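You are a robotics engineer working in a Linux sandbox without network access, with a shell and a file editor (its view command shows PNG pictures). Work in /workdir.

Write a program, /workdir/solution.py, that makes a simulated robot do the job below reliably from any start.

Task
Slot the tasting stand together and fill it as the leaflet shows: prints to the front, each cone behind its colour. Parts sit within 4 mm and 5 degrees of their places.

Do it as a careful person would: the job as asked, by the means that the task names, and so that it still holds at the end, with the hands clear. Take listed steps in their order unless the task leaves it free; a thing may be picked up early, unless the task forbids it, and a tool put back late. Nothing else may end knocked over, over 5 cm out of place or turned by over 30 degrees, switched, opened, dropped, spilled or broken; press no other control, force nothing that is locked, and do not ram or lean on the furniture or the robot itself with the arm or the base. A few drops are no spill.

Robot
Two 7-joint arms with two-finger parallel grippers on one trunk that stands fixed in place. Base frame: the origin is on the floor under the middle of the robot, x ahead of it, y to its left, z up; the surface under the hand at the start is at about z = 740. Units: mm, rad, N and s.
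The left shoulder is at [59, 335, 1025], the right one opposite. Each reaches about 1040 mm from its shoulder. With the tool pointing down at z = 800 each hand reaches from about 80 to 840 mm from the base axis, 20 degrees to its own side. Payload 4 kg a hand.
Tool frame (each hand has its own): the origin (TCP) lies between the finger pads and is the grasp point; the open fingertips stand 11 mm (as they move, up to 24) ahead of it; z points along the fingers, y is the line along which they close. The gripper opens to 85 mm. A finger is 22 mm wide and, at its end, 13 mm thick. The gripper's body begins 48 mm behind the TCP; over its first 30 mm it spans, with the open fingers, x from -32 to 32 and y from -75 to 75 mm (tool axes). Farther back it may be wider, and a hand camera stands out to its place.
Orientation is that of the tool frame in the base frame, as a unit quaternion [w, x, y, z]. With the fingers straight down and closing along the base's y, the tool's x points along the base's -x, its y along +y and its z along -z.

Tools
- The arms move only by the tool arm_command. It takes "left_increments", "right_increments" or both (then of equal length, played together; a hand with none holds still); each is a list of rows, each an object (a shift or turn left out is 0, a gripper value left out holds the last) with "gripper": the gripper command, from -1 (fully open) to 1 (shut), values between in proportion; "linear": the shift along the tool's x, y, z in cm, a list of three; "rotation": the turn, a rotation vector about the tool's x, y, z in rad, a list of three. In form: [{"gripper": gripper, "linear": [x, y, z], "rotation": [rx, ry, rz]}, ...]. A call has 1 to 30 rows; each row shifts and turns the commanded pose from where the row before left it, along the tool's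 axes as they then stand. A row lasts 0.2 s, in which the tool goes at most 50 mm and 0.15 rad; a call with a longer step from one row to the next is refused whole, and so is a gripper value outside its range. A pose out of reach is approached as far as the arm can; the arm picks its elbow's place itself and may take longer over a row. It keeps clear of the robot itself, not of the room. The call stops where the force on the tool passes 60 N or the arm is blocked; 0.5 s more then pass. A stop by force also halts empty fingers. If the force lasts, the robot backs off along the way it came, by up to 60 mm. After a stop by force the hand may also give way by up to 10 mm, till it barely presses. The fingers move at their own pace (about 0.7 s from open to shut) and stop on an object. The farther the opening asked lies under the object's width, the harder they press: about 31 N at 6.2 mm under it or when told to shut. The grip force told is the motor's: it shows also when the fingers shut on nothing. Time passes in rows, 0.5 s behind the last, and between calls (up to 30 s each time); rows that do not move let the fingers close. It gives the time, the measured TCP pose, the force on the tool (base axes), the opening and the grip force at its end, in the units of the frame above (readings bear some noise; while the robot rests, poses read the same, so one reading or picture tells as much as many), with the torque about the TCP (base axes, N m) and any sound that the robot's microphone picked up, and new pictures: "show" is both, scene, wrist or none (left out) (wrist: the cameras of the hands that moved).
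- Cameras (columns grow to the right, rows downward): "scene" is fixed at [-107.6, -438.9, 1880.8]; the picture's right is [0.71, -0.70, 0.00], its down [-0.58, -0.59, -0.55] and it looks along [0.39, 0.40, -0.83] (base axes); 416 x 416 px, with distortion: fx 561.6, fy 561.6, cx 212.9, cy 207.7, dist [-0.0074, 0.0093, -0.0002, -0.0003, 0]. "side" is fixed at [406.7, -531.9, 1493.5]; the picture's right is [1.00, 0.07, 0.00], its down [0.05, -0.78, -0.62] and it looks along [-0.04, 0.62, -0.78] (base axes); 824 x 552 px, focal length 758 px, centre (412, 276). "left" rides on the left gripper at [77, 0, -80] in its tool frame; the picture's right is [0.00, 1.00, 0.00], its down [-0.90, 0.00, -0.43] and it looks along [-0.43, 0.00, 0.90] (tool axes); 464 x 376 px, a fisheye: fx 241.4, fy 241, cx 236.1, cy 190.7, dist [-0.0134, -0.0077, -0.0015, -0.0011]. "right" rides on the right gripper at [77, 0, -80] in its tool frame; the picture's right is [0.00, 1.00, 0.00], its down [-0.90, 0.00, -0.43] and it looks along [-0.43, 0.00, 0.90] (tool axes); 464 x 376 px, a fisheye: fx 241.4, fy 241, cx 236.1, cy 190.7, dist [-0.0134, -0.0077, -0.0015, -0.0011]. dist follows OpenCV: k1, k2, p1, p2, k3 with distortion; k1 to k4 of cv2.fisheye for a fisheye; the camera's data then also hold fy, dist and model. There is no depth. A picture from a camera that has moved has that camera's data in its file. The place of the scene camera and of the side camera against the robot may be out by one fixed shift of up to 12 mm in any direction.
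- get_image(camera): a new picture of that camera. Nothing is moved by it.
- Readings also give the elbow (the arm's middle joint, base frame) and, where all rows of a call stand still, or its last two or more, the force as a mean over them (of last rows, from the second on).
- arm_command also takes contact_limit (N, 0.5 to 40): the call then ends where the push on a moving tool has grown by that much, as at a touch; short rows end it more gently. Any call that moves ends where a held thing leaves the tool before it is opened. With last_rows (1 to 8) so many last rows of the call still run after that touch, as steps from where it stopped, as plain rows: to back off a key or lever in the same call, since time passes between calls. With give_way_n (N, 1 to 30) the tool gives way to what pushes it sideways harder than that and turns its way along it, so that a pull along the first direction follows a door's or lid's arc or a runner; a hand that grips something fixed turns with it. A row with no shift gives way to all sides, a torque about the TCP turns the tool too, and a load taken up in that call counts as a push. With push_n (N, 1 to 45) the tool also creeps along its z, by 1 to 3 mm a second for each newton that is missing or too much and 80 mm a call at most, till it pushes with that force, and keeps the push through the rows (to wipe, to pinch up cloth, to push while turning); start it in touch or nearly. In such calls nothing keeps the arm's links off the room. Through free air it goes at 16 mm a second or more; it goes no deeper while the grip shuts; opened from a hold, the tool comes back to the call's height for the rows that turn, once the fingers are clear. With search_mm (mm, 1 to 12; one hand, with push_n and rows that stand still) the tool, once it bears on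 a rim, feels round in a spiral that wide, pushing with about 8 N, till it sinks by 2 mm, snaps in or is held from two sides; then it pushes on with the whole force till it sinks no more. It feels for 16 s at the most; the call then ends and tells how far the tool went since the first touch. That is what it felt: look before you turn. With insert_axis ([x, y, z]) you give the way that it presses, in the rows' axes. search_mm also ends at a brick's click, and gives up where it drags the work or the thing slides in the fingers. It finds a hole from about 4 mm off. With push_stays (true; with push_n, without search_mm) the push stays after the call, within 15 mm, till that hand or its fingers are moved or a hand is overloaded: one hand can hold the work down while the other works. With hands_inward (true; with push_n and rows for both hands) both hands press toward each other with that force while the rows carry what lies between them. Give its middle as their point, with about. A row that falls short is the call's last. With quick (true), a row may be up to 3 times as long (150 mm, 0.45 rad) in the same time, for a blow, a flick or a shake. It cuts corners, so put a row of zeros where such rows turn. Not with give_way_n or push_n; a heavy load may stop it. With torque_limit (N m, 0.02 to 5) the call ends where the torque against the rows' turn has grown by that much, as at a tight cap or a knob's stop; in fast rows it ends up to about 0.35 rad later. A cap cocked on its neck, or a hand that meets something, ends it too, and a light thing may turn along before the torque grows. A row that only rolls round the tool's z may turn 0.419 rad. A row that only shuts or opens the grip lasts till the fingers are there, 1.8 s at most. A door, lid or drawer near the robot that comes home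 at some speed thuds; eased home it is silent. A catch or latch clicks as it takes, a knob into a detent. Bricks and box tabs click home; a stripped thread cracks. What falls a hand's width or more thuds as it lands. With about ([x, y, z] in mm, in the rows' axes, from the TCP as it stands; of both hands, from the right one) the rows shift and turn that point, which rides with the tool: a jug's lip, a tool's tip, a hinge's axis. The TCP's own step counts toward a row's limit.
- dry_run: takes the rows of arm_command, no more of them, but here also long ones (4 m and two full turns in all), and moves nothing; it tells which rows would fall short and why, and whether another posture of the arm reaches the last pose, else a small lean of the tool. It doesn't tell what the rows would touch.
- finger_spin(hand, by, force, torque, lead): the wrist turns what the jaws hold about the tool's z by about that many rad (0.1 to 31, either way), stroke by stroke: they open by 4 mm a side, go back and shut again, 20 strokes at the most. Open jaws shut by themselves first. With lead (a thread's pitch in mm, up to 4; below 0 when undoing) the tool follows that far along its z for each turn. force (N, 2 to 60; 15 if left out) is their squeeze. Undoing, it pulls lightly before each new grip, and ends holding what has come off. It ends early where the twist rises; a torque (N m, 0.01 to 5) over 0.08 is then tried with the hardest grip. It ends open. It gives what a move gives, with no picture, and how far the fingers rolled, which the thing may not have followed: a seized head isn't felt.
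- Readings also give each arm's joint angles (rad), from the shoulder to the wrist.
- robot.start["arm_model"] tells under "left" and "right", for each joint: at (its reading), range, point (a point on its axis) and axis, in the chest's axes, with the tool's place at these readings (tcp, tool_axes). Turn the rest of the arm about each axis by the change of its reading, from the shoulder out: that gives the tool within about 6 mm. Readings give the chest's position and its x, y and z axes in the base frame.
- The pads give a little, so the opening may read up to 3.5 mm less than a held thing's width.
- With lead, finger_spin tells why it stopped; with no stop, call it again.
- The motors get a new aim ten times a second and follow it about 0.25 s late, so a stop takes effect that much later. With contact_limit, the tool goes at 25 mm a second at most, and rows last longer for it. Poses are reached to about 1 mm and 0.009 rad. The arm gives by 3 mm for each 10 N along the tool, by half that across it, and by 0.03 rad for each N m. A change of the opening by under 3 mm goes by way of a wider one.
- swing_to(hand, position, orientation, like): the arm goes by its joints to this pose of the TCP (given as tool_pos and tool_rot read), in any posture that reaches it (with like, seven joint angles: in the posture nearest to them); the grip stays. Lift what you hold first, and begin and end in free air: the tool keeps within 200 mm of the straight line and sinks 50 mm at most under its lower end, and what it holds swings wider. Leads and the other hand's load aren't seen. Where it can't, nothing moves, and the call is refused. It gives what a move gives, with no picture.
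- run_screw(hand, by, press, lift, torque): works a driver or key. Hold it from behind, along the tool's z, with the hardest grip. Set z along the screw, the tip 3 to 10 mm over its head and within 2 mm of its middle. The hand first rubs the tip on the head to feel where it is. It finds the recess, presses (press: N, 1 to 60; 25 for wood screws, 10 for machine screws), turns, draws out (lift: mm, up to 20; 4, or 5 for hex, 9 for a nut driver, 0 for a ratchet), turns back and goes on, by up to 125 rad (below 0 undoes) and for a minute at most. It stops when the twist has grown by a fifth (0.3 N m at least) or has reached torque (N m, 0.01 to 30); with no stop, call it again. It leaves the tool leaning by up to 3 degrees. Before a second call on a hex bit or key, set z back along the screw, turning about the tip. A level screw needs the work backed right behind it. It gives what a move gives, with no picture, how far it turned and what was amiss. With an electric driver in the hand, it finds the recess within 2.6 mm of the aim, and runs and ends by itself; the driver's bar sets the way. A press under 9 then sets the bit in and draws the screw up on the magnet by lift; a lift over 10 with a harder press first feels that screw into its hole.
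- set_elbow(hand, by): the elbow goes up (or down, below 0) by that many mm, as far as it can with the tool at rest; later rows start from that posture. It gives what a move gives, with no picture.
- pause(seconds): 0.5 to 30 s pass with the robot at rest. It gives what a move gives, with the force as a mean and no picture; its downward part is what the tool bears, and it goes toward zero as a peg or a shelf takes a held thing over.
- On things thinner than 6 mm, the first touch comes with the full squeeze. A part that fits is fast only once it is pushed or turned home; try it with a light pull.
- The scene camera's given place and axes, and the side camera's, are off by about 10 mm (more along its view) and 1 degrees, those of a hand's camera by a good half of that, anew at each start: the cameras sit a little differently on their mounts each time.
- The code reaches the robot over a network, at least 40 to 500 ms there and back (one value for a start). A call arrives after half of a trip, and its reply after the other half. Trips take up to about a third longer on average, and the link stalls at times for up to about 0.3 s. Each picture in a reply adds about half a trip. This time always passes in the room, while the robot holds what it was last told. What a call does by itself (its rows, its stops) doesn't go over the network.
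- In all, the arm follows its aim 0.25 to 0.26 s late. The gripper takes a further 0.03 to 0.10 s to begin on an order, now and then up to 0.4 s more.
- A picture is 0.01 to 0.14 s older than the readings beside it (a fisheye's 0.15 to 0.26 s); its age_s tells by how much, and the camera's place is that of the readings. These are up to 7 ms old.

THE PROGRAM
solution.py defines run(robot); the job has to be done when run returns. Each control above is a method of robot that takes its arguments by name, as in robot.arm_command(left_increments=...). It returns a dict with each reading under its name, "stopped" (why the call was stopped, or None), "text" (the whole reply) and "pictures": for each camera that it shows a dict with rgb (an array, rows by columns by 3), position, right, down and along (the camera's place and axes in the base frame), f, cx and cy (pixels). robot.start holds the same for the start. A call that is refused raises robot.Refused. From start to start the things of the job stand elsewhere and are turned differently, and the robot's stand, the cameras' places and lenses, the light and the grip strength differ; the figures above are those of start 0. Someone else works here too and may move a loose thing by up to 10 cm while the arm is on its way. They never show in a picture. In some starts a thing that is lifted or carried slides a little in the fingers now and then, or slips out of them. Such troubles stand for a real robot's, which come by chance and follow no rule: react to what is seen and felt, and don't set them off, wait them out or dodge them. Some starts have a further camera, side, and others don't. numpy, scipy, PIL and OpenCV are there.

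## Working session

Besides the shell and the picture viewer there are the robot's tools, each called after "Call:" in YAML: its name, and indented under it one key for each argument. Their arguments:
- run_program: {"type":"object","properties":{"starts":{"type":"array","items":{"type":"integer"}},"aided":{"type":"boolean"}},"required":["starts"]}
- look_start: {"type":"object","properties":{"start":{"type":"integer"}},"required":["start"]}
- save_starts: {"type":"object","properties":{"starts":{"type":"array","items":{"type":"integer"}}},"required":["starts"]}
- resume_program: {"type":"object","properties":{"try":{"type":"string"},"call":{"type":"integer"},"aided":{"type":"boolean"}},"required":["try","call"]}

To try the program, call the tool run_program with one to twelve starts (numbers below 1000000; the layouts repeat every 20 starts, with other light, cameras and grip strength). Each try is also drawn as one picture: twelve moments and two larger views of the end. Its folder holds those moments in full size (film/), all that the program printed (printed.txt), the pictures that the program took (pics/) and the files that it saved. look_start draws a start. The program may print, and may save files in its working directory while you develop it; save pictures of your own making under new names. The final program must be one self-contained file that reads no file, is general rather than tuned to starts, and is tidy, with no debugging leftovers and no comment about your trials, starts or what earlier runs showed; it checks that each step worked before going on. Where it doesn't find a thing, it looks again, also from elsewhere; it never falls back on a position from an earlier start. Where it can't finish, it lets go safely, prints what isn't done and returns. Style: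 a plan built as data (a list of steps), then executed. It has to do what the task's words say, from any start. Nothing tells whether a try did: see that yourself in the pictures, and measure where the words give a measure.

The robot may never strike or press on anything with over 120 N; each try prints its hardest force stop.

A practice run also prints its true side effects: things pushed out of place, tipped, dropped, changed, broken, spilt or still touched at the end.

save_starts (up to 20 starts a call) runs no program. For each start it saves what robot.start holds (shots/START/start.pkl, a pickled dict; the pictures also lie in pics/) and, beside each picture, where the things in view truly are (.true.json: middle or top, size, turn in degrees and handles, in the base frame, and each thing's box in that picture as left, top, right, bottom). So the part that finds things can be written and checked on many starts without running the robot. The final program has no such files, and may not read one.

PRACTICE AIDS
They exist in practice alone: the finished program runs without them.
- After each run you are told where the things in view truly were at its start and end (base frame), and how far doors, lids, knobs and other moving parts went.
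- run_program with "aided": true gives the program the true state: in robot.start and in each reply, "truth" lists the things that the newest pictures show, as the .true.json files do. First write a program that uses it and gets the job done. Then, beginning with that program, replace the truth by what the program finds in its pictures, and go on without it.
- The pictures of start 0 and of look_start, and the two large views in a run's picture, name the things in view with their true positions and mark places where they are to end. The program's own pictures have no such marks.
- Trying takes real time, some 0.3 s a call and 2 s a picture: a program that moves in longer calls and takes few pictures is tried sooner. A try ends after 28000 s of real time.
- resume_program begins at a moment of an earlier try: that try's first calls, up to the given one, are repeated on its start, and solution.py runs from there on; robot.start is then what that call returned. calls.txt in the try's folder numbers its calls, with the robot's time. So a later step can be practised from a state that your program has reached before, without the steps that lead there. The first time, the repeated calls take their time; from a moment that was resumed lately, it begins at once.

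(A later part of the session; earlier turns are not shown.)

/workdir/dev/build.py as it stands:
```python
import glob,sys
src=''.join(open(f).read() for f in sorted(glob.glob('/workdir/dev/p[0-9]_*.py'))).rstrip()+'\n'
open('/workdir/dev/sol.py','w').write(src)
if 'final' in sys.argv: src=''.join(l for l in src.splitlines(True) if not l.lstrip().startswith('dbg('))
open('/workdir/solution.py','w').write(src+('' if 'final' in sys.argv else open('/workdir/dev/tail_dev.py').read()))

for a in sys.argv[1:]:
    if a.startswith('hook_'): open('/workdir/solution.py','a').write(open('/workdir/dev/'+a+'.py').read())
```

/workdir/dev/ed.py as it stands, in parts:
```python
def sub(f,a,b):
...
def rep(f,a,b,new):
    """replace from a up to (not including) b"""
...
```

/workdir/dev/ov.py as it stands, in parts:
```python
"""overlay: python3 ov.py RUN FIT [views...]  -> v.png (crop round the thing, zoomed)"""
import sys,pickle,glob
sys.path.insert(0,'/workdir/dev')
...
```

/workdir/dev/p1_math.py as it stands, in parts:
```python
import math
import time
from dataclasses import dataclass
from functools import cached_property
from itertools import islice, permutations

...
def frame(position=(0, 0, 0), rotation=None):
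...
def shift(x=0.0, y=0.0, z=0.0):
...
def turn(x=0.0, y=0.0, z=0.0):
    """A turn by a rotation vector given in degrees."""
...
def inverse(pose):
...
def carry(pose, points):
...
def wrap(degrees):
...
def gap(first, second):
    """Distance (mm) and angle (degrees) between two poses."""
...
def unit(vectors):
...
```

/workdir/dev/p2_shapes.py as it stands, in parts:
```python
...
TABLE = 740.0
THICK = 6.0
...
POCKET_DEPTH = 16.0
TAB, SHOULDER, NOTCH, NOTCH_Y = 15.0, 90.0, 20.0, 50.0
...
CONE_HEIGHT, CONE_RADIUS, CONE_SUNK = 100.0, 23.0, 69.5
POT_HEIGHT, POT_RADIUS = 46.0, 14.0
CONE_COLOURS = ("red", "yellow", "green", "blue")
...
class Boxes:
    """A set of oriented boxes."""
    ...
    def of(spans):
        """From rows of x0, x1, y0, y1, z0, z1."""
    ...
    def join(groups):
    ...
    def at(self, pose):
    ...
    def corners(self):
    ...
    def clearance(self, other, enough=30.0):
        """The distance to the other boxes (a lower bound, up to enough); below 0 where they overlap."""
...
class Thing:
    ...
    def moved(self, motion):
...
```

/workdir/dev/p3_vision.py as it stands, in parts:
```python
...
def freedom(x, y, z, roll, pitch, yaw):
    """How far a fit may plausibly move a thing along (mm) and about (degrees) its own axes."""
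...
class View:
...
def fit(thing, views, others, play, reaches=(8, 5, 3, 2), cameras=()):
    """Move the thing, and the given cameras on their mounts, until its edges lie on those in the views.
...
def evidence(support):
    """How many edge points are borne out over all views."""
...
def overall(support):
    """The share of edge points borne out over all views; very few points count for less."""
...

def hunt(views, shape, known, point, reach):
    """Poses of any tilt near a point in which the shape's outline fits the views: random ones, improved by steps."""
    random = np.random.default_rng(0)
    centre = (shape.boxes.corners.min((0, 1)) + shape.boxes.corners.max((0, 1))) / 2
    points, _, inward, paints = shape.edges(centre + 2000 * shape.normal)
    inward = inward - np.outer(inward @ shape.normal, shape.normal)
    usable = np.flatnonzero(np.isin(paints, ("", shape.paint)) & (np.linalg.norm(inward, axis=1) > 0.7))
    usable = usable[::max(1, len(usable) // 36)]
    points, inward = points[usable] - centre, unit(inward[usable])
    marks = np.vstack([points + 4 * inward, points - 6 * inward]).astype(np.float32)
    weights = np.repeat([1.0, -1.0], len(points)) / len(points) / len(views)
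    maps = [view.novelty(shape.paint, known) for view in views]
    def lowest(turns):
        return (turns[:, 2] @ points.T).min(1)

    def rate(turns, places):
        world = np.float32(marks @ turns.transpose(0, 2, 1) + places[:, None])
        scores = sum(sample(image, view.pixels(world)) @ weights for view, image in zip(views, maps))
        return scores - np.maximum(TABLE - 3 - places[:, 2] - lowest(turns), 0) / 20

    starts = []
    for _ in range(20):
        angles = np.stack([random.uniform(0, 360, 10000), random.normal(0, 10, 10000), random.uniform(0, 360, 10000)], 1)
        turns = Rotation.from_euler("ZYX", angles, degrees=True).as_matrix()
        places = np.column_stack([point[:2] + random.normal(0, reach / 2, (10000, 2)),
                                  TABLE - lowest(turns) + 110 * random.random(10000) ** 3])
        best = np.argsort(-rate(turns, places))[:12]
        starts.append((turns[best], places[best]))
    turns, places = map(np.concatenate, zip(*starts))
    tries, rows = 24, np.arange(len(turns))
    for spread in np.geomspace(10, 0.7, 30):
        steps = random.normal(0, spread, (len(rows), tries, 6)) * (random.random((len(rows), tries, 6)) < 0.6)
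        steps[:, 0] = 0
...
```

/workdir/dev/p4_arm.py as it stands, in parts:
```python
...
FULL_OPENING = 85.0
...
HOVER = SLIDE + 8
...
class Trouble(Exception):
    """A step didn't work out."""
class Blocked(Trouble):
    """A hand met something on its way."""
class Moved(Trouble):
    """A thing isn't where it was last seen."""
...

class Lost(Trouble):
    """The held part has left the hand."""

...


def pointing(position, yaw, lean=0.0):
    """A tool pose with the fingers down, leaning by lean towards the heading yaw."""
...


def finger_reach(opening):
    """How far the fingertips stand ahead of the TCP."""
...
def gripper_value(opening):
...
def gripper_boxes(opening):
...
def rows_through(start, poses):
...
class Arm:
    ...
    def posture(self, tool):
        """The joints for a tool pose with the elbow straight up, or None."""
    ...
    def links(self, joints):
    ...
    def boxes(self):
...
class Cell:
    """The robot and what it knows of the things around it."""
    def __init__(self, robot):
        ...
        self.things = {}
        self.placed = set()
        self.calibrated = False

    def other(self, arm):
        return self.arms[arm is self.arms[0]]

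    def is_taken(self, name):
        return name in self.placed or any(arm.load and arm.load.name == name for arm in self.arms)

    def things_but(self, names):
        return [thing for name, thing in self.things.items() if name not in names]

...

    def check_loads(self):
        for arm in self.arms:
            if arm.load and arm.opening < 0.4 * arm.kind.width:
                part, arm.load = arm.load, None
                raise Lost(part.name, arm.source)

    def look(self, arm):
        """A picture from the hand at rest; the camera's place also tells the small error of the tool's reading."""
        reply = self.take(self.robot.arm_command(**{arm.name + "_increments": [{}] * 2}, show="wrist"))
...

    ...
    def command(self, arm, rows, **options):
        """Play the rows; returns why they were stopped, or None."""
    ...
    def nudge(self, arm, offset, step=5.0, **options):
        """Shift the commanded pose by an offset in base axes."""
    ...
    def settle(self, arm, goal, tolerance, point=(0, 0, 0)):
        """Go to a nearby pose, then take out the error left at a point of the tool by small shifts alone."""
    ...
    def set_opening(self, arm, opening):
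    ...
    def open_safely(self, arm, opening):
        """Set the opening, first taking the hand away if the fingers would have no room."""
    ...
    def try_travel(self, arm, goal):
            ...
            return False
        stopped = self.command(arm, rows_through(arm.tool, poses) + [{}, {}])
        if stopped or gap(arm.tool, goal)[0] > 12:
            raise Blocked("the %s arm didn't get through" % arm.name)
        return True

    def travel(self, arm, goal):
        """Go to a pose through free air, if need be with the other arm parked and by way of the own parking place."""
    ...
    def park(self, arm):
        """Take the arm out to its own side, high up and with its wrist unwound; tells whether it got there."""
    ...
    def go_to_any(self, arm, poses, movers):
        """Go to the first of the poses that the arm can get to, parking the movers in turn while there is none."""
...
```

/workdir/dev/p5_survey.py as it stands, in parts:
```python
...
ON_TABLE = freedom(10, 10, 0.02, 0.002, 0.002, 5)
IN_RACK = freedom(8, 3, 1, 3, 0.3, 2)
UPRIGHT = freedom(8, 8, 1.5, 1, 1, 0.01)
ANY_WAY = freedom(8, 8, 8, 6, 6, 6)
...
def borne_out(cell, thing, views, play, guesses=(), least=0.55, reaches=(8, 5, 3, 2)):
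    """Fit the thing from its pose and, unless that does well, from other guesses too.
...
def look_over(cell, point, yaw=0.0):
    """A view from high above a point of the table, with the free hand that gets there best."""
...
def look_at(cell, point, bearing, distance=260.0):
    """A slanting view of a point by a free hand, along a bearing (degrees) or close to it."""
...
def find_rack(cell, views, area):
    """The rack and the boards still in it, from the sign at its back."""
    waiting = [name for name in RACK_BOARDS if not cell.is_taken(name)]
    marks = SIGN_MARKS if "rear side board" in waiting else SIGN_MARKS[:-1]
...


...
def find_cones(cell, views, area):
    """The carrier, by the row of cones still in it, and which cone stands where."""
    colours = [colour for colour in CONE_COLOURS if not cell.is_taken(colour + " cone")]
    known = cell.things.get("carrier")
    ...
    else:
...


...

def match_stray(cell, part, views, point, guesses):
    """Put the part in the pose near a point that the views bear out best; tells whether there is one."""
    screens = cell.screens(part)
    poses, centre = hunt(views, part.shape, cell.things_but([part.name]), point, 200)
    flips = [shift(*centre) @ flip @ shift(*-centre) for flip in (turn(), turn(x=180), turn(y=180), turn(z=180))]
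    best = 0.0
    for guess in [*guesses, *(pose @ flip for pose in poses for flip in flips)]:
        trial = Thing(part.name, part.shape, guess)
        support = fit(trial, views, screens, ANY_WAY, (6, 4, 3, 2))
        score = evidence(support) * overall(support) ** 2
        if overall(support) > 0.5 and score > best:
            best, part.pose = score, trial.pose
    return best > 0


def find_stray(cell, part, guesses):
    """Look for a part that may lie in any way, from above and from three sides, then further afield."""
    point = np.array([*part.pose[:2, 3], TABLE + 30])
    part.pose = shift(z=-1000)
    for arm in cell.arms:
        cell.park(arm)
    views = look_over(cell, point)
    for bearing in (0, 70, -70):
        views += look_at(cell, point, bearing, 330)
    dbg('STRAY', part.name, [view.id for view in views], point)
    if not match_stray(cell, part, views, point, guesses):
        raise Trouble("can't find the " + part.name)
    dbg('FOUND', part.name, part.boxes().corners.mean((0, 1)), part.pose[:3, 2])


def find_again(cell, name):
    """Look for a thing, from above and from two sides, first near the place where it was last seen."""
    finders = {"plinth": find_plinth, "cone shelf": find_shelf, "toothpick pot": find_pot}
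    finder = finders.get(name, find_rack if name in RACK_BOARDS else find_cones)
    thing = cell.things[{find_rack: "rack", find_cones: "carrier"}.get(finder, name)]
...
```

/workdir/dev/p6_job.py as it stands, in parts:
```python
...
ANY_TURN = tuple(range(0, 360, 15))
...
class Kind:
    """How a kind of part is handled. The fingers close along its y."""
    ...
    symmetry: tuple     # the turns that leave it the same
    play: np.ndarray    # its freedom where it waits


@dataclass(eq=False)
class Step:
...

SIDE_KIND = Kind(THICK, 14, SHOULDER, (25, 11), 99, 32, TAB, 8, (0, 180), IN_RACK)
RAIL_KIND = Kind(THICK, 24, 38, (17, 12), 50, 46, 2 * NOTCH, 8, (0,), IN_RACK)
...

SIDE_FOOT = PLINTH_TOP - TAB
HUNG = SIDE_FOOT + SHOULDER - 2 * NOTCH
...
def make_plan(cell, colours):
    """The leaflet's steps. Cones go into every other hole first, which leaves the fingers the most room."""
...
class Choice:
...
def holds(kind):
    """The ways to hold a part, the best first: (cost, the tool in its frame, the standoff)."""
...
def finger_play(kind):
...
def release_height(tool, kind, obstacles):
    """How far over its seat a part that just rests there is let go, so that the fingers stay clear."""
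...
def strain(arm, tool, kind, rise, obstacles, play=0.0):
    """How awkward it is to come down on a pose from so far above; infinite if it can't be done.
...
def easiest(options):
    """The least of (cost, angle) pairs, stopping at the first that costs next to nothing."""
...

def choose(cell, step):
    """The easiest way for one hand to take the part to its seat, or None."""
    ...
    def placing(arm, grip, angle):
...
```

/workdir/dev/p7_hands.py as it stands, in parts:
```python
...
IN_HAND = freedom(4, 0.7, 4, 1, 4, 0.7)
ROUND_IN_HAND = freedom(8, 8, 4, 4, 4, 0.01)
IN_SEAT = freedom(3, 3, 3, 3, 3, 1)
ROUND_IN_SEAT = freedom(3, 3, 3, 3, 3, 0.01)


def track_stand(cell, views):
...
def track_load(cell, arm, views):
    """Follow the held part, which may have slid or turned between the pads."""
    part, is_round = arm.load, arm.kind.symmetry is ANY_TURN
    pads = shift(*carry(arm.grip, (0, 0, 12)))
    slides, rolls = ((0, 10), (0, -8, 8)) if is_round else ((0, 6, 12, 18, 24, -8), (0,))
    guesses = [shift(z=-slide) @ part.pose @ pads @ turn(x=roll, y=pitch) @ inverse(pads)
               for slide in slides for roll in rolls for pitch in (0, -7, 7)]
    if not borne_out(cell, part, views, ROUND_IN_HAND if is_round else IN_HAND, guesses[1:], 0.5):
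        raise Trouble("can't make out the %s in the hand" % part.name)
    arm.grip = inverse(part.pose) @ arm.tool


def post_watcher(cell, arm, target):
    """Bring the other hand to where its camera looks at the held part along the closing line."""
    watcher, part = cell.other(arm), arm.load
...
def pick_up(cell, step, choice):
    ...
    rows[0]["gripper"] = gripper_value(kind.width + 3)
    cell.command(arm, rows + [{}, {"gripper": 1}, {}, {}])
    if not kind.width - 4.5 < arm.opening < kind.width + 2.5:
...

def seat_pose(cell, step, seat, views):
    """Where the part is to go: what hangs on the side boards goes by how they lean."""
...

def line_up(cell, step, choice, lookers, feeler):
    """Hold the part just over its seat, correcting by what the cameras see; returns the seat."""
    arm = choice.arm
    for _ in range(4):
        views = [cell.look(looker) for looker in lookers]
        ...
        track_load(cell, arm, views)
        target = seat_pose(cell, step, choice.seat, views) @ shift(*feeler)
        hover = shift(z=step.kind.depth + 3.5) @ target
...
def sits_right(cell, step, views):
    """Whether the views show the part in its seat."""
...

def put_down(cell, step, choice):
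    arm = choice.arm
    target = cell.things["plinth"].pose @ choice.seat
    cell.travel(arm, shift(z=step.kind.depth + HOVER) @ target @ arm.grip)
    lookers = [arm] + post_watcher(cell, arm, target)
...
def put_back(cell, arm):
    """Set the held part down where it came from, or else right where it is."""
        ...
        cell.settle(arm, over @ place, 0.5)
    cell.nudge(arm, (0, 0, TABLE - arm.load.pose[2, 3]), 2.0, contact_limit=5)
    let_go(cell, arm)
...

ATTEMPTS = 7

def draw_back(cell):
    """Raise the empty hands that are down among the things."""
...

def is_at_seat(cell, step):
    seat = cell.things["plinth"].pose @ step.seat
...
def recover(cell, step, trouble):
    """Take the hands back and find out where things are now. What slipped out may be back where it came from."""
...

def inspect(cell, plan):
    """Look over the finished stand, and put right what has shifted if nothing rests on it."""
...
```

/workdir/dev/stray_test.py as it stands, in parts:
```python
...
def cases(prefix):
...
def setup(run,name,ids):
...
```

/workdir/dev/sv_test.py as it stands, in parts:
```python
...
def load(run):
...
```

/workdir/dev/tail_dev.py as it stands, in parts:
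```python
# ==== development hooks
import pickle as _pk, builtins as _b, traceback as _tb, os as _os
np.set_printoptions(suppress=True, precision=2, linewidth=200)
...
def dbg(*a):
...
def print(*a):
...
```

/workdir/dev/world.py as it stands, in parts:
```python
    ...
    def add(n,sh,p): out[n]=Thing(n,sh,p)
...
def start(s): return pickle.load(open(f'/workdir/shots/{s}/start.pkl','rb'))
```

View /workdir/v.png

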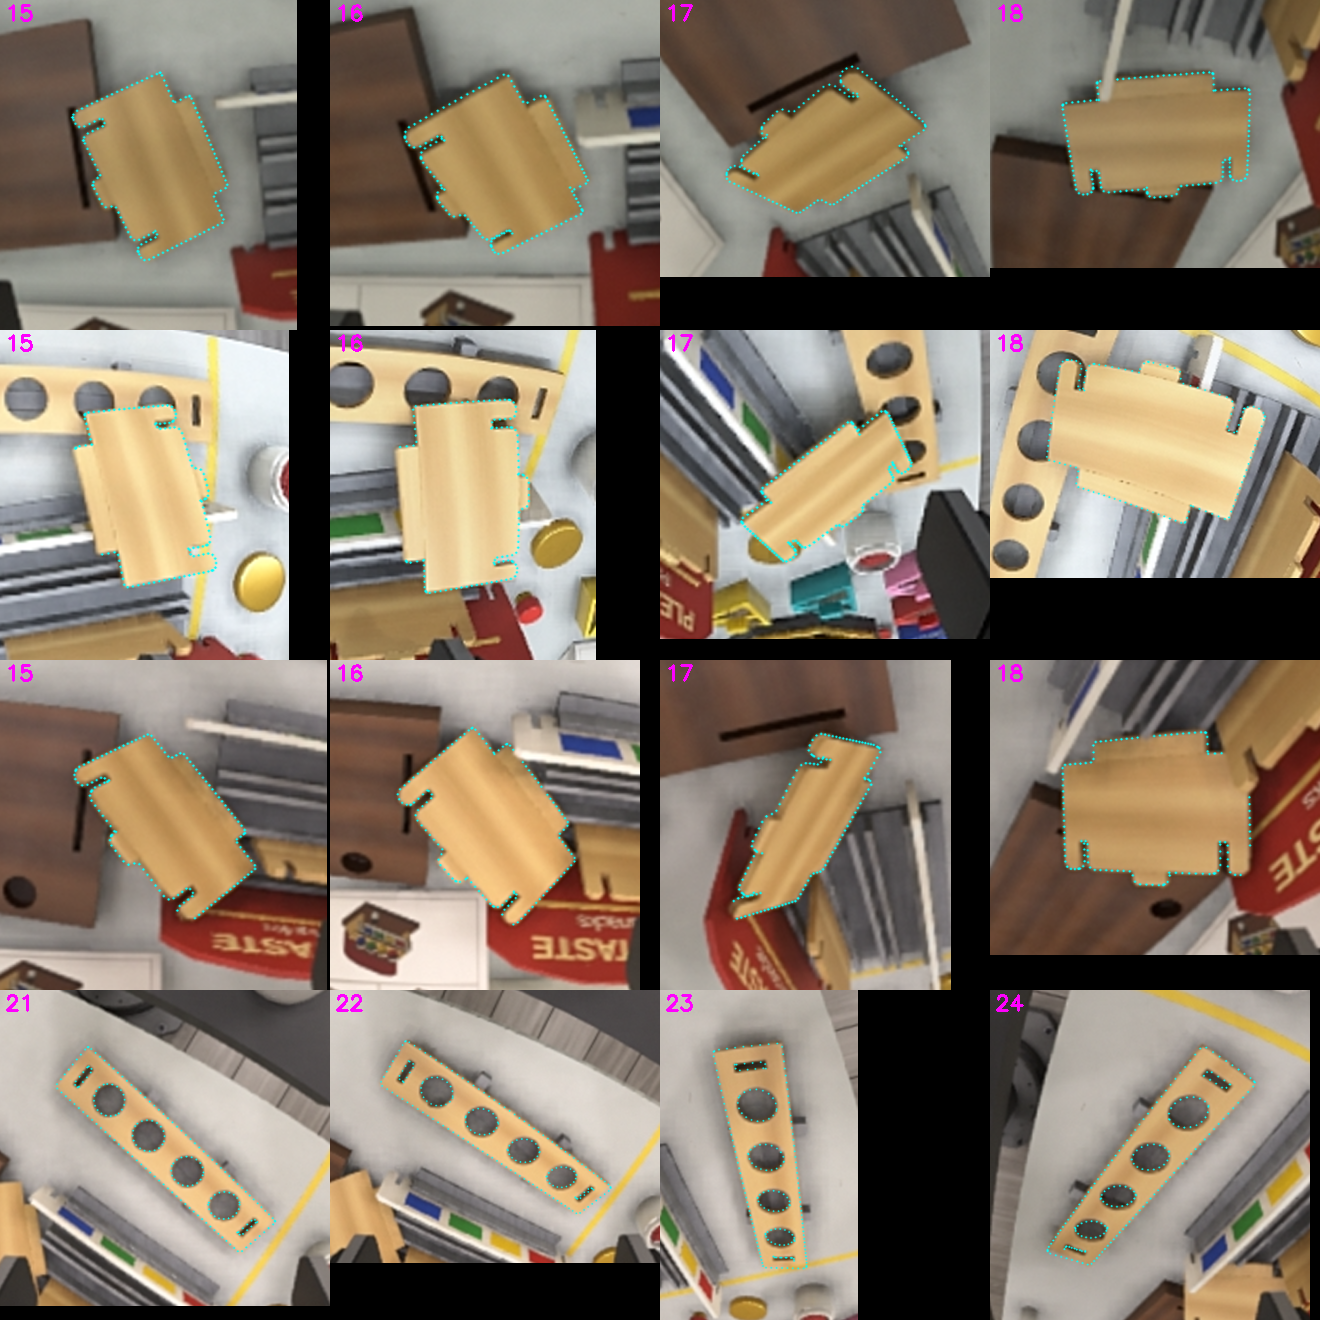

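```bash
cd /workdir/dev; export OMP_NUM_THREADS=1; python3 - <<'E'
from ed import *
sub('p1_math.py',"from dataclasses import dataclass\n","from dataclasses import dataclass, replace\n")
sub('p1_math.py',"import time\n","")
sub('tail_dev.py',"import pickle as _pk,","import time, pickle as _pk,")
sub('ov.py',"import sys,pickle,glob","import sys,pickle,glob,time")
f='p4_arm.py'
rep(f,"class Lost(Trouble):","def pointing(","")
rep(f,"    def check_loads(self):","    def look(self",'''    def check_loads(self):
        for arm in self.arms:
            if arm.load and arm.opening < 0.4 * arm.kind.width:
                part, arm.load = arm.load, None
                part.pose = shift(z=TABLE - part.boxes().corners[..., 2].min()) @ part.pose
                raise Trouble("the %s slipped out of the hand" % part.name)

''')
sub(f,"""        self.placed = set()
""","""        self.placed = set()
        self.homes = {}  # where the parts waited that have left their places
        self.random = np.random.default_rng(0)
""")
rep(f,"    def is_taken(self, name):","    def things_but",'''    def holder(self):
        return next((arm for arm in self.arms if arm.load), None)

''')
sub(f,"""        stopped = self.command(arm, rows_through(arm.tool, poses) + [{}, {}])
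        if stopped or gap(arm.tool, goal)[0] > 12:
            raise Blocked("the %s arm didn't get through" % arm.name)
        return True
""","""        if self.command(arm, rows_through(arm.tool, poses) + [{}, {}]):
            raise Blocked("the %s arm didn't get through" % arm.name)
        return gap(arm.tool, goal)[0] < 12
""")
f='p5_survey.py'
sub(f,"if not cell.is_taken(name)]","if name not in cell.homes]")
sub(f,'if not cell.is_taken(colour + " cone")]','if colour + " cone" not in cell.homes]')
rep(f,"def match_stray(","def find_again(",'''def match_stray(cell, part, views, point, guesses):
    """Put the part in the pose near a point that the views bear out best; tells whether there is one."""
    screens = cell.screens(part)
    poses, centre = hunt(views, part.shape, cell.things_but([part.name]), point, cell.random)
    flips = [shift(*centre) @ flip @ shift(*-centre) for flip in (turn(), turn(x=180), turn(y=180), turn(z=180))]
    best = 0.0
    for guess in [*guesses, *(pose @ flip for pose in poses for flip in flips)]:
        trial = Thing(part.name, part.shape, guess)
        support = fit(trial, views, screens, ANY_WAY, (6, 4, 3, 2))
        score = evidence(support) * overall(support) ** 2 * (1 + 0.1 * trial.pose[2, 2])
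        if overall(support) > 0.55 and score > best:
            best, part.pose = score, trial.pose
    return best > 0


def find_stray(cell, part, seat):
    """Look for a part that may lie in any way, first where it was last known; returns the views that show it."""
    home = cell.homes[part.name]
    guesses = [part.pose, seat] + [home @ shift(x) for x in range(-36, 37, 12)]
    for x, y in (part.pose[:2, 3], home[:2, 3], (330, 0), (600, 150), (600, -150), (330, 300), (330, -300)):
        for arm in cell.arms:
            cell.park(arm)
        point = np.array([x, y, TABLE + 30])
        views = look_over(cell, point)
        for bearing in (0, 70, -70):
            views += look_at(cell, point, bearing, 330)
        dbg('STRAY', part.name, [view.id for view in views], point)
        if views and match_stray(cell, part, views, point, guesses):
            dbg('FOUND', part.name, part.boxes().corners.mean((0, 1)), part.pose[:3, 2])
            return views
    raise Trouble("can't find the " + part.name)


''')
f='p3_vision.py'
sub(f,"def hunt(views, shape, known, point, reach):","def hunt(views, shape, known, point, random):")
sub(f,"    random = np.random.default_rng(0)\n","")
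rep(f,"    starts = []\n","        best = np.argsort",'''    starts, count = [], 10000
    for _ in range(20):
        angles = random.uniform(-180, 180, (count, 3))
        angles[:, 1] = random.normal(0, 10, count)
        turns = Rotation.from_euler("ZYX", angles, degrees=True).as_matrix()
        places = np.column_stack([point[:2] + random.normal(0, 100, (count, 2)),
                                  TABLE - lowest(turns) + 110 * random.random(count) ** 3])
''')
f='p6_job.py'
sub(f,"""    play: np.ndarray    # its freedom where it waits
""","""    play: np.ndarray    # its freedom where it waits
    clamps: list        # where else the pads can close on it: (a frame with that line as its y, the width there)
""")
rep(f,"SIDE_KIND = Kind(","SIDE_FOOT =",'''ALONG_X, ALONG_Z = turn(z=90), turn(x=90)
SIDE_CLAMPS = ([(shift(x, 0, z), THICK) for x, z in ((0, 88), (30, 83), (58, 45), (25, 8))]
               + [(shift(z=7) @ ALONG_X, 80), (shift(57, 0, 53) @ ALONG_Z, 74.5)])
RAIL_CLAMPS = ([(shift(x, 0, 40), THICK) for x in (0, -45, 45, -90, 90)] + [(shift(x, 0, 30), THICK) for x in (-123, 123)]
               + [(shift(x, 0, 25) @ ALONG_Z, 50) for x in (-90, 90, -120, 120)])
SIGN_CLAMPS = [(shift(x, 0, z), THICK) for x, z in ((0, 122), (-60, 120), (60, 120), (-122, 60), (122, 60))]
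SHELF_CLAMPS = [(shift(x, 0, 3), 52) for x in (0, 25, 53, 80)] + [(shift(104, y, 3) @ ALONG_Z, THICK) for y in (-18, 18)]
CONE_CLAMPS = [(shift(z=CONE_HEIGHT - 4), 2 * CONE_RADIUS), (shift(z=55), 31)]
POT_CLAMPS = [(shift(z=z), 2 * POT_RADIUS) for z in (33, 7)]

SIDE_KIND = Kind(THICK, 14, SHOULDER, (25, 11), 99, 32, TAB, 8, (0, 180), IN_RACK, SIDE_CLAMPS)
RAIL_KIND = Kind(THICK, 24, 38, (17, 12), 50, 46, 2 * NOTCH, 8, (0,), IN_RACK, RAIL_CLAMPS)
SIGN_KIND = Kind(THICK, 24, 110, (15,), 134, 46, 2 * NOTCH, 8, (0,), IN_RACK, SIGN_CLAMPS)
SHELF_KIND = Kind(52, 62, 3, (15, 10), THICK, 25, 9, 6, (0, 180), ON_TABLE, SHELF_CLAMPS)
CONE_KIND = Kind(2 * CONE_RADIUS, 56, CONE_HEIGHT, (26, 21, 16, 11), CONE_HEIGHT, 85, CONE_SUNK, 0, ANY_TURN, UPRIGHT,
                 CONE_CLAMPS)
POT_KIND = Kind(2 * POT_RADIUS, 40, 31, (12, 7), 58, 30, POCKET_DEPTH, 5, ANY_TURN, UPRIGHT, POT_CLAMPS)

''')
rep(f,"def choose(cell, step):",None,'''def placing(cell, step, arm, grip, obstacles):
    """The easiest turn in which to set the part in its seat with this grip: (strain, angle)."""
    def option(angle):
        tool = cell.things["plinth"].pose @ step.seat @ turn(z=angle) @ grip
        early = release_height(tool, step.kind, obstacles)
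        rise = step.kind.depth + HOVER - early
        return strain(arm, shift(z=early) @ tool, step.kind, rise, obstacles) + early / 4, angle

    return easiest(map(option, step.kind.symmetry))


def choose(cell, step):
    """The easiest way for one hand to take the upright part to its seat, or None."""
    part, kind = cell.things[step.part], step.kind
    obstacles = cell.obstacles(part)
    best = None
    for own, grip, standoff in holds(kind):
        for arm in cell.arms:
            if best and best.cost <= own:
                return best
            picking, take = easiest((strain(arm, part.pose @ turn(z=angle) @ grip, kind, max(standoff, kind.lift),
                                            obstacles, finger_play(kind)), angle) for angle in kind.symmetry)
            if own + picking < (best.cost if best else np.inf):
                setting, put = placing(cell, step, arm, grip, obstacles)
                if own + picking + setting < (best.cost if best else np.inf):
                    best = Choice(own + picking + setting, arm, grip, standoff, turn(z=take), step.seat @ turn(z=put))
    return best


# ---------------------------------------------------------------- choosing how to take up a fallen part

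STANDOFF = 60.0


@dataclass
class Catch:
    arm: Arm
    kind: Kind          # with the width and the gape of this grip
    grip: np.ndarray    # the tool in the part's frame
    take: np.ndarray    # the turn of the part's frame for it


def clamping(kind, width):
    return replace(kind, width=width, gape=min(width + 9, FULL_OPENING))


def is_from_above(grip):
    """Whether a grip is much like those with which the parts are set down."""
    return abs(grip[1, 1]) > 0.99 and grip[2, 2] < -0.8


def can_reach(arm, tools, obstacles):
    postures = (arm.posture(tool) for tool in tools)
    return all(joints is not None and arm.links(joints)[1:].clearance(obstacles) > 15 for joints in postures)


def catches(cell, step):
    """The ways to close a hand on the part as it lies, the best first. Chance varies them from try to try."""
    part, ranked = cell.things[step.part], []
    for (clamp, width), lean, flip, bite in product(step.kind.clamps, range(0, 360, 15), (0, 180), (20, 13, 9, 6, 3, 2)):
        grip = clamp @ pointing((0, 0, 0), flip, lean) @ shift(z=bite - finger_reach(width))
        cost = 8 / bite + abs(clamp[0, 3]) / 60 + abs(wrap(2 * lean + 90) - 90) * 0 + 3 * (not is_from_above(grip))
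        for take in (turn(z=angle) for angle in step.kind.symmetry):
            tilt = math.degrees(math.acos(np.clip(-(part.pose @ take @ grip)[2, 2], -1, 1)))
            if tilt < 58:
                ranked.append((cost + tilt / 15 + cell.random.random() / 2, width, grip, take))
    obstacles, everything = cell.obstacles(part), cell.obstacles()
    for _, width, grip, take in sorted(ranked, key=lambda row: row[0]):
        kind = clamping(step.kind, width)
        tools = [part.pose @ take @ grip @ shift(z=-back) for back in np.linspace(0, STANDOFF, 4)]
        hand = gripper_boxes(kind.gape)
        if (all(hand.at(tool).clearance(everything, 2.0) > 1 for tool in tools)
                and gripper_boxes(width).at(tools[0]).clearance(obstacles, 2.0) > -0.5):
            for arm in sorted(cell.arms, key=lambda arm: -arm.side * tools[0][1, 3]):
                if can_reach(arm, tools[::3], obstacles):
                    yield Catch(arm, kind, grip, take)


def meetings(cell, giving, taking):
    """Poses in the air in which the part can pass from one hand to the other, each coming from its own side."""
    first, second = giving.grip[:3, 2], taking.grip[:3, 2]
    hands = [gripper_boxes(catch.kind.gape).at(catch.grip) for catch in (giving, taking)]
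    if abs(first @ second) > 0.72 or hands[0].clearance(hands[1]) < 4:
        return
    down, across, side = unit(first + second), unit(first - second), giving.arm.side
    level = frame(rotation=np.array([-side * np.cross(down, across), -side * across, -down]))
    centre = shift(*-(giving.grip + taking.grip)[:3, 3] / 2)
    obstacles = Boxes.join([cell.obstacles(*cell.things.values()), Boxes.of([(150, 1200, -700, 700, TABLE, TABLE + 195)]),
                            cell.things["leaflet"].boxes()])
    for yaw, x in product((0, 25, -25, 50, -50), (450, 370, 530)):
        pose = shift(x, 0, TABLE + 320) @ turn(z=yaw) @ level @ centre
        tools = [pose @ catch.grip for catch in (giving, taking)]
        if all(can_reach(catch.arm, (tool, tool @ shift(z=-STANDOFF)), obstacles) and hand.at(pose).clearance(obstacles) > 10
               for catch, tool, hand in zip((giving, taking), tools, hands)):
            yield pose


def plan_rescue(cell, step):
    """How to catch the part, the second catch if it has to change hands, and its seat."""
    obstacles = cell.obstacles(cell.things[step.part])
    onward = {arm: [] for arm in cell.arms}
    for arm, (own, grip, _) in product(cell.arms, holds(step.kind)):
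        setting, put = placing(cell, step, arm, grip, obstacles)
        if setting < np.inf:
            onward[arm].append((own + setting, Catch(arm, clamping(step.kind, step.kind.width), grip, turn()), put))
    for catch in catches(cell, step):
        if is_from_above(catch.grip) and catch.kind.width == step.kind.width:
            setting, put = placing(cell, step, catch.arm, catch.grip, obstacles)
            if setting < np.inf:
                return catch, None, step.seat @ turn(z=put)
        for _, taking, put in sorted(onward[cell.other(catch.arm)], key=lambda row: row[0]):
            if next(meetings(cell, catch, taking), None) is not None:
                return catch, taking, step.seat @ turn(z=put)
    raise Trouble("no hand can take the %s to its place" % step.part)

''')
sub(f," + abs(wrap(2 * lean + 90) - 90) * 0","")
sub('p1_math.py',"import islice, permutations","import islice, permutations, product")

f='p7_hands.py'
rep(f,"    part, is_round = arm.load","    arm.grip = inverse(part.pose) @ arm.tool\n",'''    part, is_round = arm.load, arm.kind.symmetry is ANY_TURN
    pads = arm.tool @ shift(z=12)
    slides, rolls = ((0, 10), (0, -8, 8)) if is_round else ((0, 6, 12, 18, 24, -8), (0,))
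    play = ROUND_IN_HAND if is_round else IN_HAND if abs(arm.grip[1, 1]) > 0.99 else ANY_WAY
    for swings in (product(slides, rolls, (0, -7, 7)), product((0,), (0,), range(-90, 91, 6))):
        guesses = [shift(z=-slide) @ pads @ turn(x=roll, y=pitch) @ inverse(pads) @ part.pose
                   for slide, roll, pitch in swings]
        if borne_out(cell, part, views, play, guesses, 0.5):
            break
    else:
        raise Trouble("can't make out the %s in the hand" % part.name)
''')
rep(f,"    cell.command(arm, rows + [{}, {\"gripper\": 1}, {}, {}])","def seat_pose(",'''    close_on(cell, arm, kind, part, rows)
    lift_off(cell, arm, kind.lift)


def close_on(cell, arm, kind, part, rows):
    """Play the last rows of the way to a part, shut the fingers and see that they hold it."""
    cell.command(arm, rows + [{}, {"gripper": 1}, {}, {}])
    if not kind.width - 4.5 < arm.opening < kind.width + 2.5:
        cell.set_opening(arm, kind.gape)
        raise Moved(part.name)
    cell.homes.setdefault(part.name, part.pose)
    arm.load, arm.kind, arm.grip, arm.source = part, kind, inverse(part.pose) @ arm.tool, part.pose
    if abs(arm.grip[1, 1]) > 0.99:
        arm.grip[1, 3] = 0.0


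def lift_off(cell, arm, rise):
    if cell.nudge(arm, (0, 0, rise), 4.0, contact_limit=12):
        name = arm.load.name
        put_back(cell, arm)
        raise Trouble("the %s doesn't come free" % name)


def seize(cell, catch, part):
    """From the standoff, go in along the fingers and close them on the part."""
    arm, hold = catch.arm, part.pose @ catch.grip
    cell.settle(arm, hold @ shift(z=-0.6 * STANDOFF), 0.6)
    way = (hold - arm.tool)[:3, 3]
    if cell.nudge(arm, way, 3.0, contact_limit=5):
        missing = np.linalg.norm((hold - arm.tool)[:3, 3])
        cell.nudge(arm, -unit(way) * (STANDOFF if missing > 5 else 2.5), contact_limit=10)
        if missing > 5:
            raise Blocked("the fingers met something beside the " + part.name)
    close_on(cell, arm, catch.kind, part, [{"gripper": gripper_value(catch.kind.width + 3)}])


def hand_over(cell, giving, taking):
    """Pass the held part to the other hand in the air."""
    giver, taker, part = giving.arm, taking.arm, giving.arm.load
    cell.park(taker)
    cell.set_opening(taker, taking.kind.gape)
    if not cell.go_to_any(giver, [pose @ giving.grip for pose in meetings(cell, giving, taking)], (giver,)):
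        raise Trouble("the hands can't meet")
    for _ in range(3):
        goal = part.pose @ taking.grip @ shift(z=-STANDOFF)
        if not cell.try_travel(taker, goal):
            raise Trouble("the hands can't meet")
        track_load(cell, giver, [cell.look(giver), cell.look(taker)])
        distance, angle = gap(goal, part.pose @ taking.grip @ shift(z=-STANDOFF))
        dbg('   meet', round(distance, 1), round(angle, 1))
        if distance < 10 and angle < 5:
            break
    if gripper_boxes(taking.kind.gape).at(part.pose @ taking.grip).clearance(giver.boxes()) < 1:
        raise Trouble("the %s has slid too far" % part.name)
    seize(cell, taking, part)
    giver.load, taker.source = None, cell.homes[part.name]
    cell.set_opening(giver, giving.kind.gape)
    cell.nudge(giver, -STANDOFF * giver.tool[:3, 2], contact_limit=8)


def rescue(cell, step, views):
    """Take up a part that lies in any way, so that a hand holds it fit for its seat; returns the seat."""
    part = cell.things[step.part]
    catch, taking, seat = plan_rescue(cell, step)
    dbg('   rescue', catch.arm.name, catch.kind.width, catch.grip[:3, 3], catch.grip[:3, 2], taking and taking.grip[:3, 2])
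    part.pose = part.pose @ catch.take
    cell.open_safely(catch.arm, catch.kind.gape)
    cell.travel(catch.arm, part.pose @ catch.grip @ shift(z=-STANDOFF))
    close = [cell.look(catch.arm)]
    if not (borne_out(cell, part, views + close, ANY_WAY) and borne_out(cell, part, close, AS_SEEN, least=0.45)):
        raise Moved(part.name)
    seize(cell, catch, part)
    lift_off(cell, catch.arm, 70)
    if taking:
        hand_over(cell, catch, taking)
    cell.holder().kind = step.kind
    return seat


''')
sub(f,"ROUND_IN_SEAT = freedom(3, 3, 3, 3, 3, 0.01)\n","ROUND_IN_SEAT = freedom(3, 3, 3, 3, 3, 0.01)\nAS_SEEN = freedom(0.2, 0.2, 0.2, 0.05, 0.05, 0.05)\n")
sub(f,'''def line_up(cell, step, choice, lookers, feeler):
    """Hold the part just over its seat, correcting by what the cameras see; returns the seat."""
    arm = choice.arm
''','''def line_up(cell, step, seat, lookers, feeler):
    """Hold the part just over its seat, correcting by what the cameras see; returns where the seat is."""
    arm = cell.holder()
''')
sub(f,"seat_pose(cell, step, choice.seat, views)","seat_pose(cell, step, seat, views)")
sub(f,'''def put_down(cell, step, choice):
    arm = choice.arm
    target = cell.things["plinth"].pose @ choice.seat
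''','''def put_down(cell, step, seat):
    arm = cell.holder()
    target = cell.things["plinth"].pose @ seat
''')
sub(f,"line_up(cell, step, choice, lookers, feeler)","line_up(cell, step, seat, lookers, feeler)")
sub(f,"    cell.nudge(arm, (0, 0, TABLE - arm.load.pose[2, 3]), 2.0, contact_limit=5)","    cell.nudge(arm, (0, 0, TABLE - arm.load.boxes().corners[..., 2].min()), 2.0, contact_limit=5)")
rep(f,"def is_at_seat(","def inspect(",'''def recover(cell, step, troubles, seat):
    """Take the hands back, give up a grip that has failed twice and look for what has moved."""
    last = troubles[-1]
    if cell.holder() and (seat is None or len(troubles) % 2 == 0):
        put_back(cell, cell.holder())
    draw_back(cell)
    if isinstance(last, Moved) and last.name not in cell.homes:
        if last.name == step.part and sum(str(trouble) == str(last) for trouble in troubles) > 1:
            cell.homes[step.part] = cell.things[step.part].pose
        else:
            find_again(cell, last.name)


def take(cell, step):
    """Get the part into a hand that can set it down; returns its seat, or None if it sits there already."""
    part, views = cell.things[step.part], []
    if step.part in cell.homes:
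        seat = cell.things["plinth"].pose @ step.seat
        views = find_stray(cell, part, seat)
        found = part.pose
        if np.linalg.norm((found - seat)[:2, 3]) < 8 and sits_right(cell, step, views):
            return None
        part.pose = found
    choice = part.pose[2, 2] > math.cos(math.radians(4)) and (choose(cell, step) or change_hands(cell, step))
    if not choice:
        return rescue(cell, step, views)
    dbg('   choice', choice.arm.name, round(choice.cost, 1), choice.grip[:3, 2], choice.standoff)
    pick_up(cell, step, choice)
    return choice.seat


def change_hands(cell, step):
    """Take the part to a halt on its way; returns how to go on from there, or None."""
    for halt in (Step(step.part, step.kind, seat) for seat in step.halts):
        choice = choose(cell, halt)
        if choice:
            pick_up(cell, halt, choice)
            put_down(cell, halt, choice.seat)
            return choose(cell, step)
    return None


def perform(cell, step):
    """Do one step, looking and trying again where something goes wrong."""
    troubles, seat = [], None
    cell.placed.discard(step.part)
    while len(troubles) < ATTEMPTS:
        try:
            if troubles:
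                recover(cell, step, troubles, seat)
            if not cell.holder():
                seat = None
                seat = take(cell, step)
            if cell.holder():
                put_down(cell, step, seat)
            cell.placed.add(step.part)
            return
        except Trouble as trouble:
            dbg('TROUBLE', repr(trouble))
            troubles.append(trouble)
    raise troubles[-1]


''')
sub(f,"ATTEMPTS = 7","ATTEMPTS = 9")
E
python3 build.py; cat > rescue_test.py <<'E'
from stray_test import *
from world import start
import os
def plan_of(cell): return {s.part:s for s in make_plan(cell,CONE_COLOURS)}
cache='/workdir/dev/strays.pkl'; C=pickle.load(open(cache,'rb')) if os.path.exists(cache) else {}
for spec in sys.argv[1:]:
    prefix,key=(spec+':').split(':')[:2]
    for run,name,ids,pt in cases(prefix):
        if key not in name or not (run.endswith(prefix) or 'start' not in prefix): continue
        c0,part,vs=setup(run,name,ids)
        cell=Cell(types.SimpleNamespace(start=start(int(run.split('start')[1])%20))); cell.things=c0.things
        k=(run,name,ids[0])
        if k not in C:
            C[k]=part.pose if match_stray(cell,part,vs,pt,[]) else None; pickle.dump(C,open(cache,'wb'))
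        if C[k] is None: print(run[-11:],name,'not found'); continue
        part.pose=C[k]; t=time.time(); step=plan_of(cell)[name]
        try:
            c,tk,seat=plan_rescue(cell,step); tool=part.pose@c.take@c.grip
            r=(c.arm.name,c.kind.width,carry(c.grip,(0,0,finger_reach(c.kind.width))),c.grip[:3,2],'tilt %.0f'%math.degrees(math.acos(-tool[2,2])),tk and tk.grip[:3,2])
        except Trouble as e: r=(e,len(list(catches(cell,step))))
        print(run[-11:],name,part.pose[:3,2],*r,'%.0fs'%(time.time()-t),flush=True)
E
timeout 570 python3 rescue_test.py 018
```

```text
/018_start0 label rail [0.43 0.11 0.9 ] left 6.0 [117.82   0.    10.68] [-0.26  0.   -0.97] tilt 30 None 1s
/018_start0 green cone [0.22 0.96 0.19] left 46.0 [ 6.5   0.   84.74] [ 0.5   0.   -0.87] tilt 49 None 3s
/018_start0 toothpick pot not found
/018_start1 front side board [ 0.39 -0.89  0.24] left 74.5 [55.45  5.8  53.  ] [-0.26  0.97 -0.  ] tilt 17 [ 0.  0. -1.] 1s
/018_start1 cone shelf [ 0.01 -0.    1.  ] left 52 [ -0.   0. -10.] [-0.  0. -1.] tilt 1 None 1s
/018_start1 blue cone not found
018_start16 front side board [-0.16  0.99 -0.04] left 74.5 [51.82 19.32 53.  ] [-0.26  0.97 -0.  ] tilt 9 [ 0.26  0.   -0.97] 1s
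018_start18 front side board [ 0.28 -0.7   0.66] left 6.0 [ 5.18  0.   68.68] [ 0.26  0.   -0.97] tilt 43 None 1s
018_start18 cone shelf [ 0.02 -0.01  1.  ] right 52 [  0.   0. -10.] [ 0.  0. -1.] tilt 1 None 1s
018_start18 blue cone [0.09 0.97 0.2 ] left 46.0 [-6.5   0.   84.74] [-0.5   0.   -0.87] tilt 49 None 7s
018_start18 toothpick pot [-0.2  -0.98  0.01] left 28.0 [-9.  0.  7.] [-1.  0.  0.] tilt 3 [ 0.  0. -1.] 4s
/018_start2 label rail [ 0.42 -0.07  0.91] left 6.0 [86.64  0.   27.44] [-0.26  0.   -0.97] tilt 28 None 1s
/018_start2 cone shelf [-0.08  0.11  0.99] right 52 [ -0.   0. -10.] [-0.  0. -1.] tilt 8 None 1s
/018_start2 yellow cone [0.12 0.98 0.18] right 46.0 [-6.5   0.   84.74] [-0.5   0.   -0.87] tilt 50 None 3s
/018_start3 label rail [ 0.98  0.22 -0.01] left 50 [90.  2. 25.] [-0.  1. -0.] tilt 1 [ 0.  0. -1.] 1s
/018_start3 cone shelf [-0.    0.09  1.  ] left 52 [ -0.   0. -10.] [-0.  0. -1.] tilt 5 None 1s
```

```bash
cd /workdir/dev; cat > hook_some.py <<'E'
_make_plan = make_plan
def make_plan(cell, colours):
    plan = _make_plan(cell, colours); _RNG.seed(repr(cell.robot.start['right_tool_pos']) + SALT)
    for group in GROUPS:
        _DROPS[plan[_RNG.choice(group)].part] = _RNG.uniform(110, 240)
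    dbg('DROPS', _DROPS)
    return plan
E
cat > hook_cfg.py <<'E'
SALT = 'a'; GROUPS = [(0, 1), (2,), (3,), (5, 6, 7, 8), (9,)]
E
cat > sm.sh <<'E'
#!/bin/bash
# sm.sh PREFIX : troubles and rescues of each run
for d in /workdir/runs/$1*; do echo "== $(basename $d)"; grep -E "^(STEP|FOUND|TROUBLE|PRINT|   rescue|   meet|REFUSED|[A-Za-z]*Error)" $d/log.txt | awk '/^STEP/{s=$0; next} {if(s!=""){printf "[%s] ",substr(s,6); s=""} print}' | sed -E "s/TROUBLE //; s/Trouble\('the .* slipped out of the hand'\)/LOST/; s/FOUND [a-z ]*/F /; s/  +/ /g; s/\[ /[/g" | cut -c1-${2:-130} | awk '{printf "%s%s", (/^\[/?"\n":" | "), $0} END{print ""}'; done
E
chmod +x sm.sh; python3 build.py hook_drop hook_some hook_cfg
```

```text
(no output)
```

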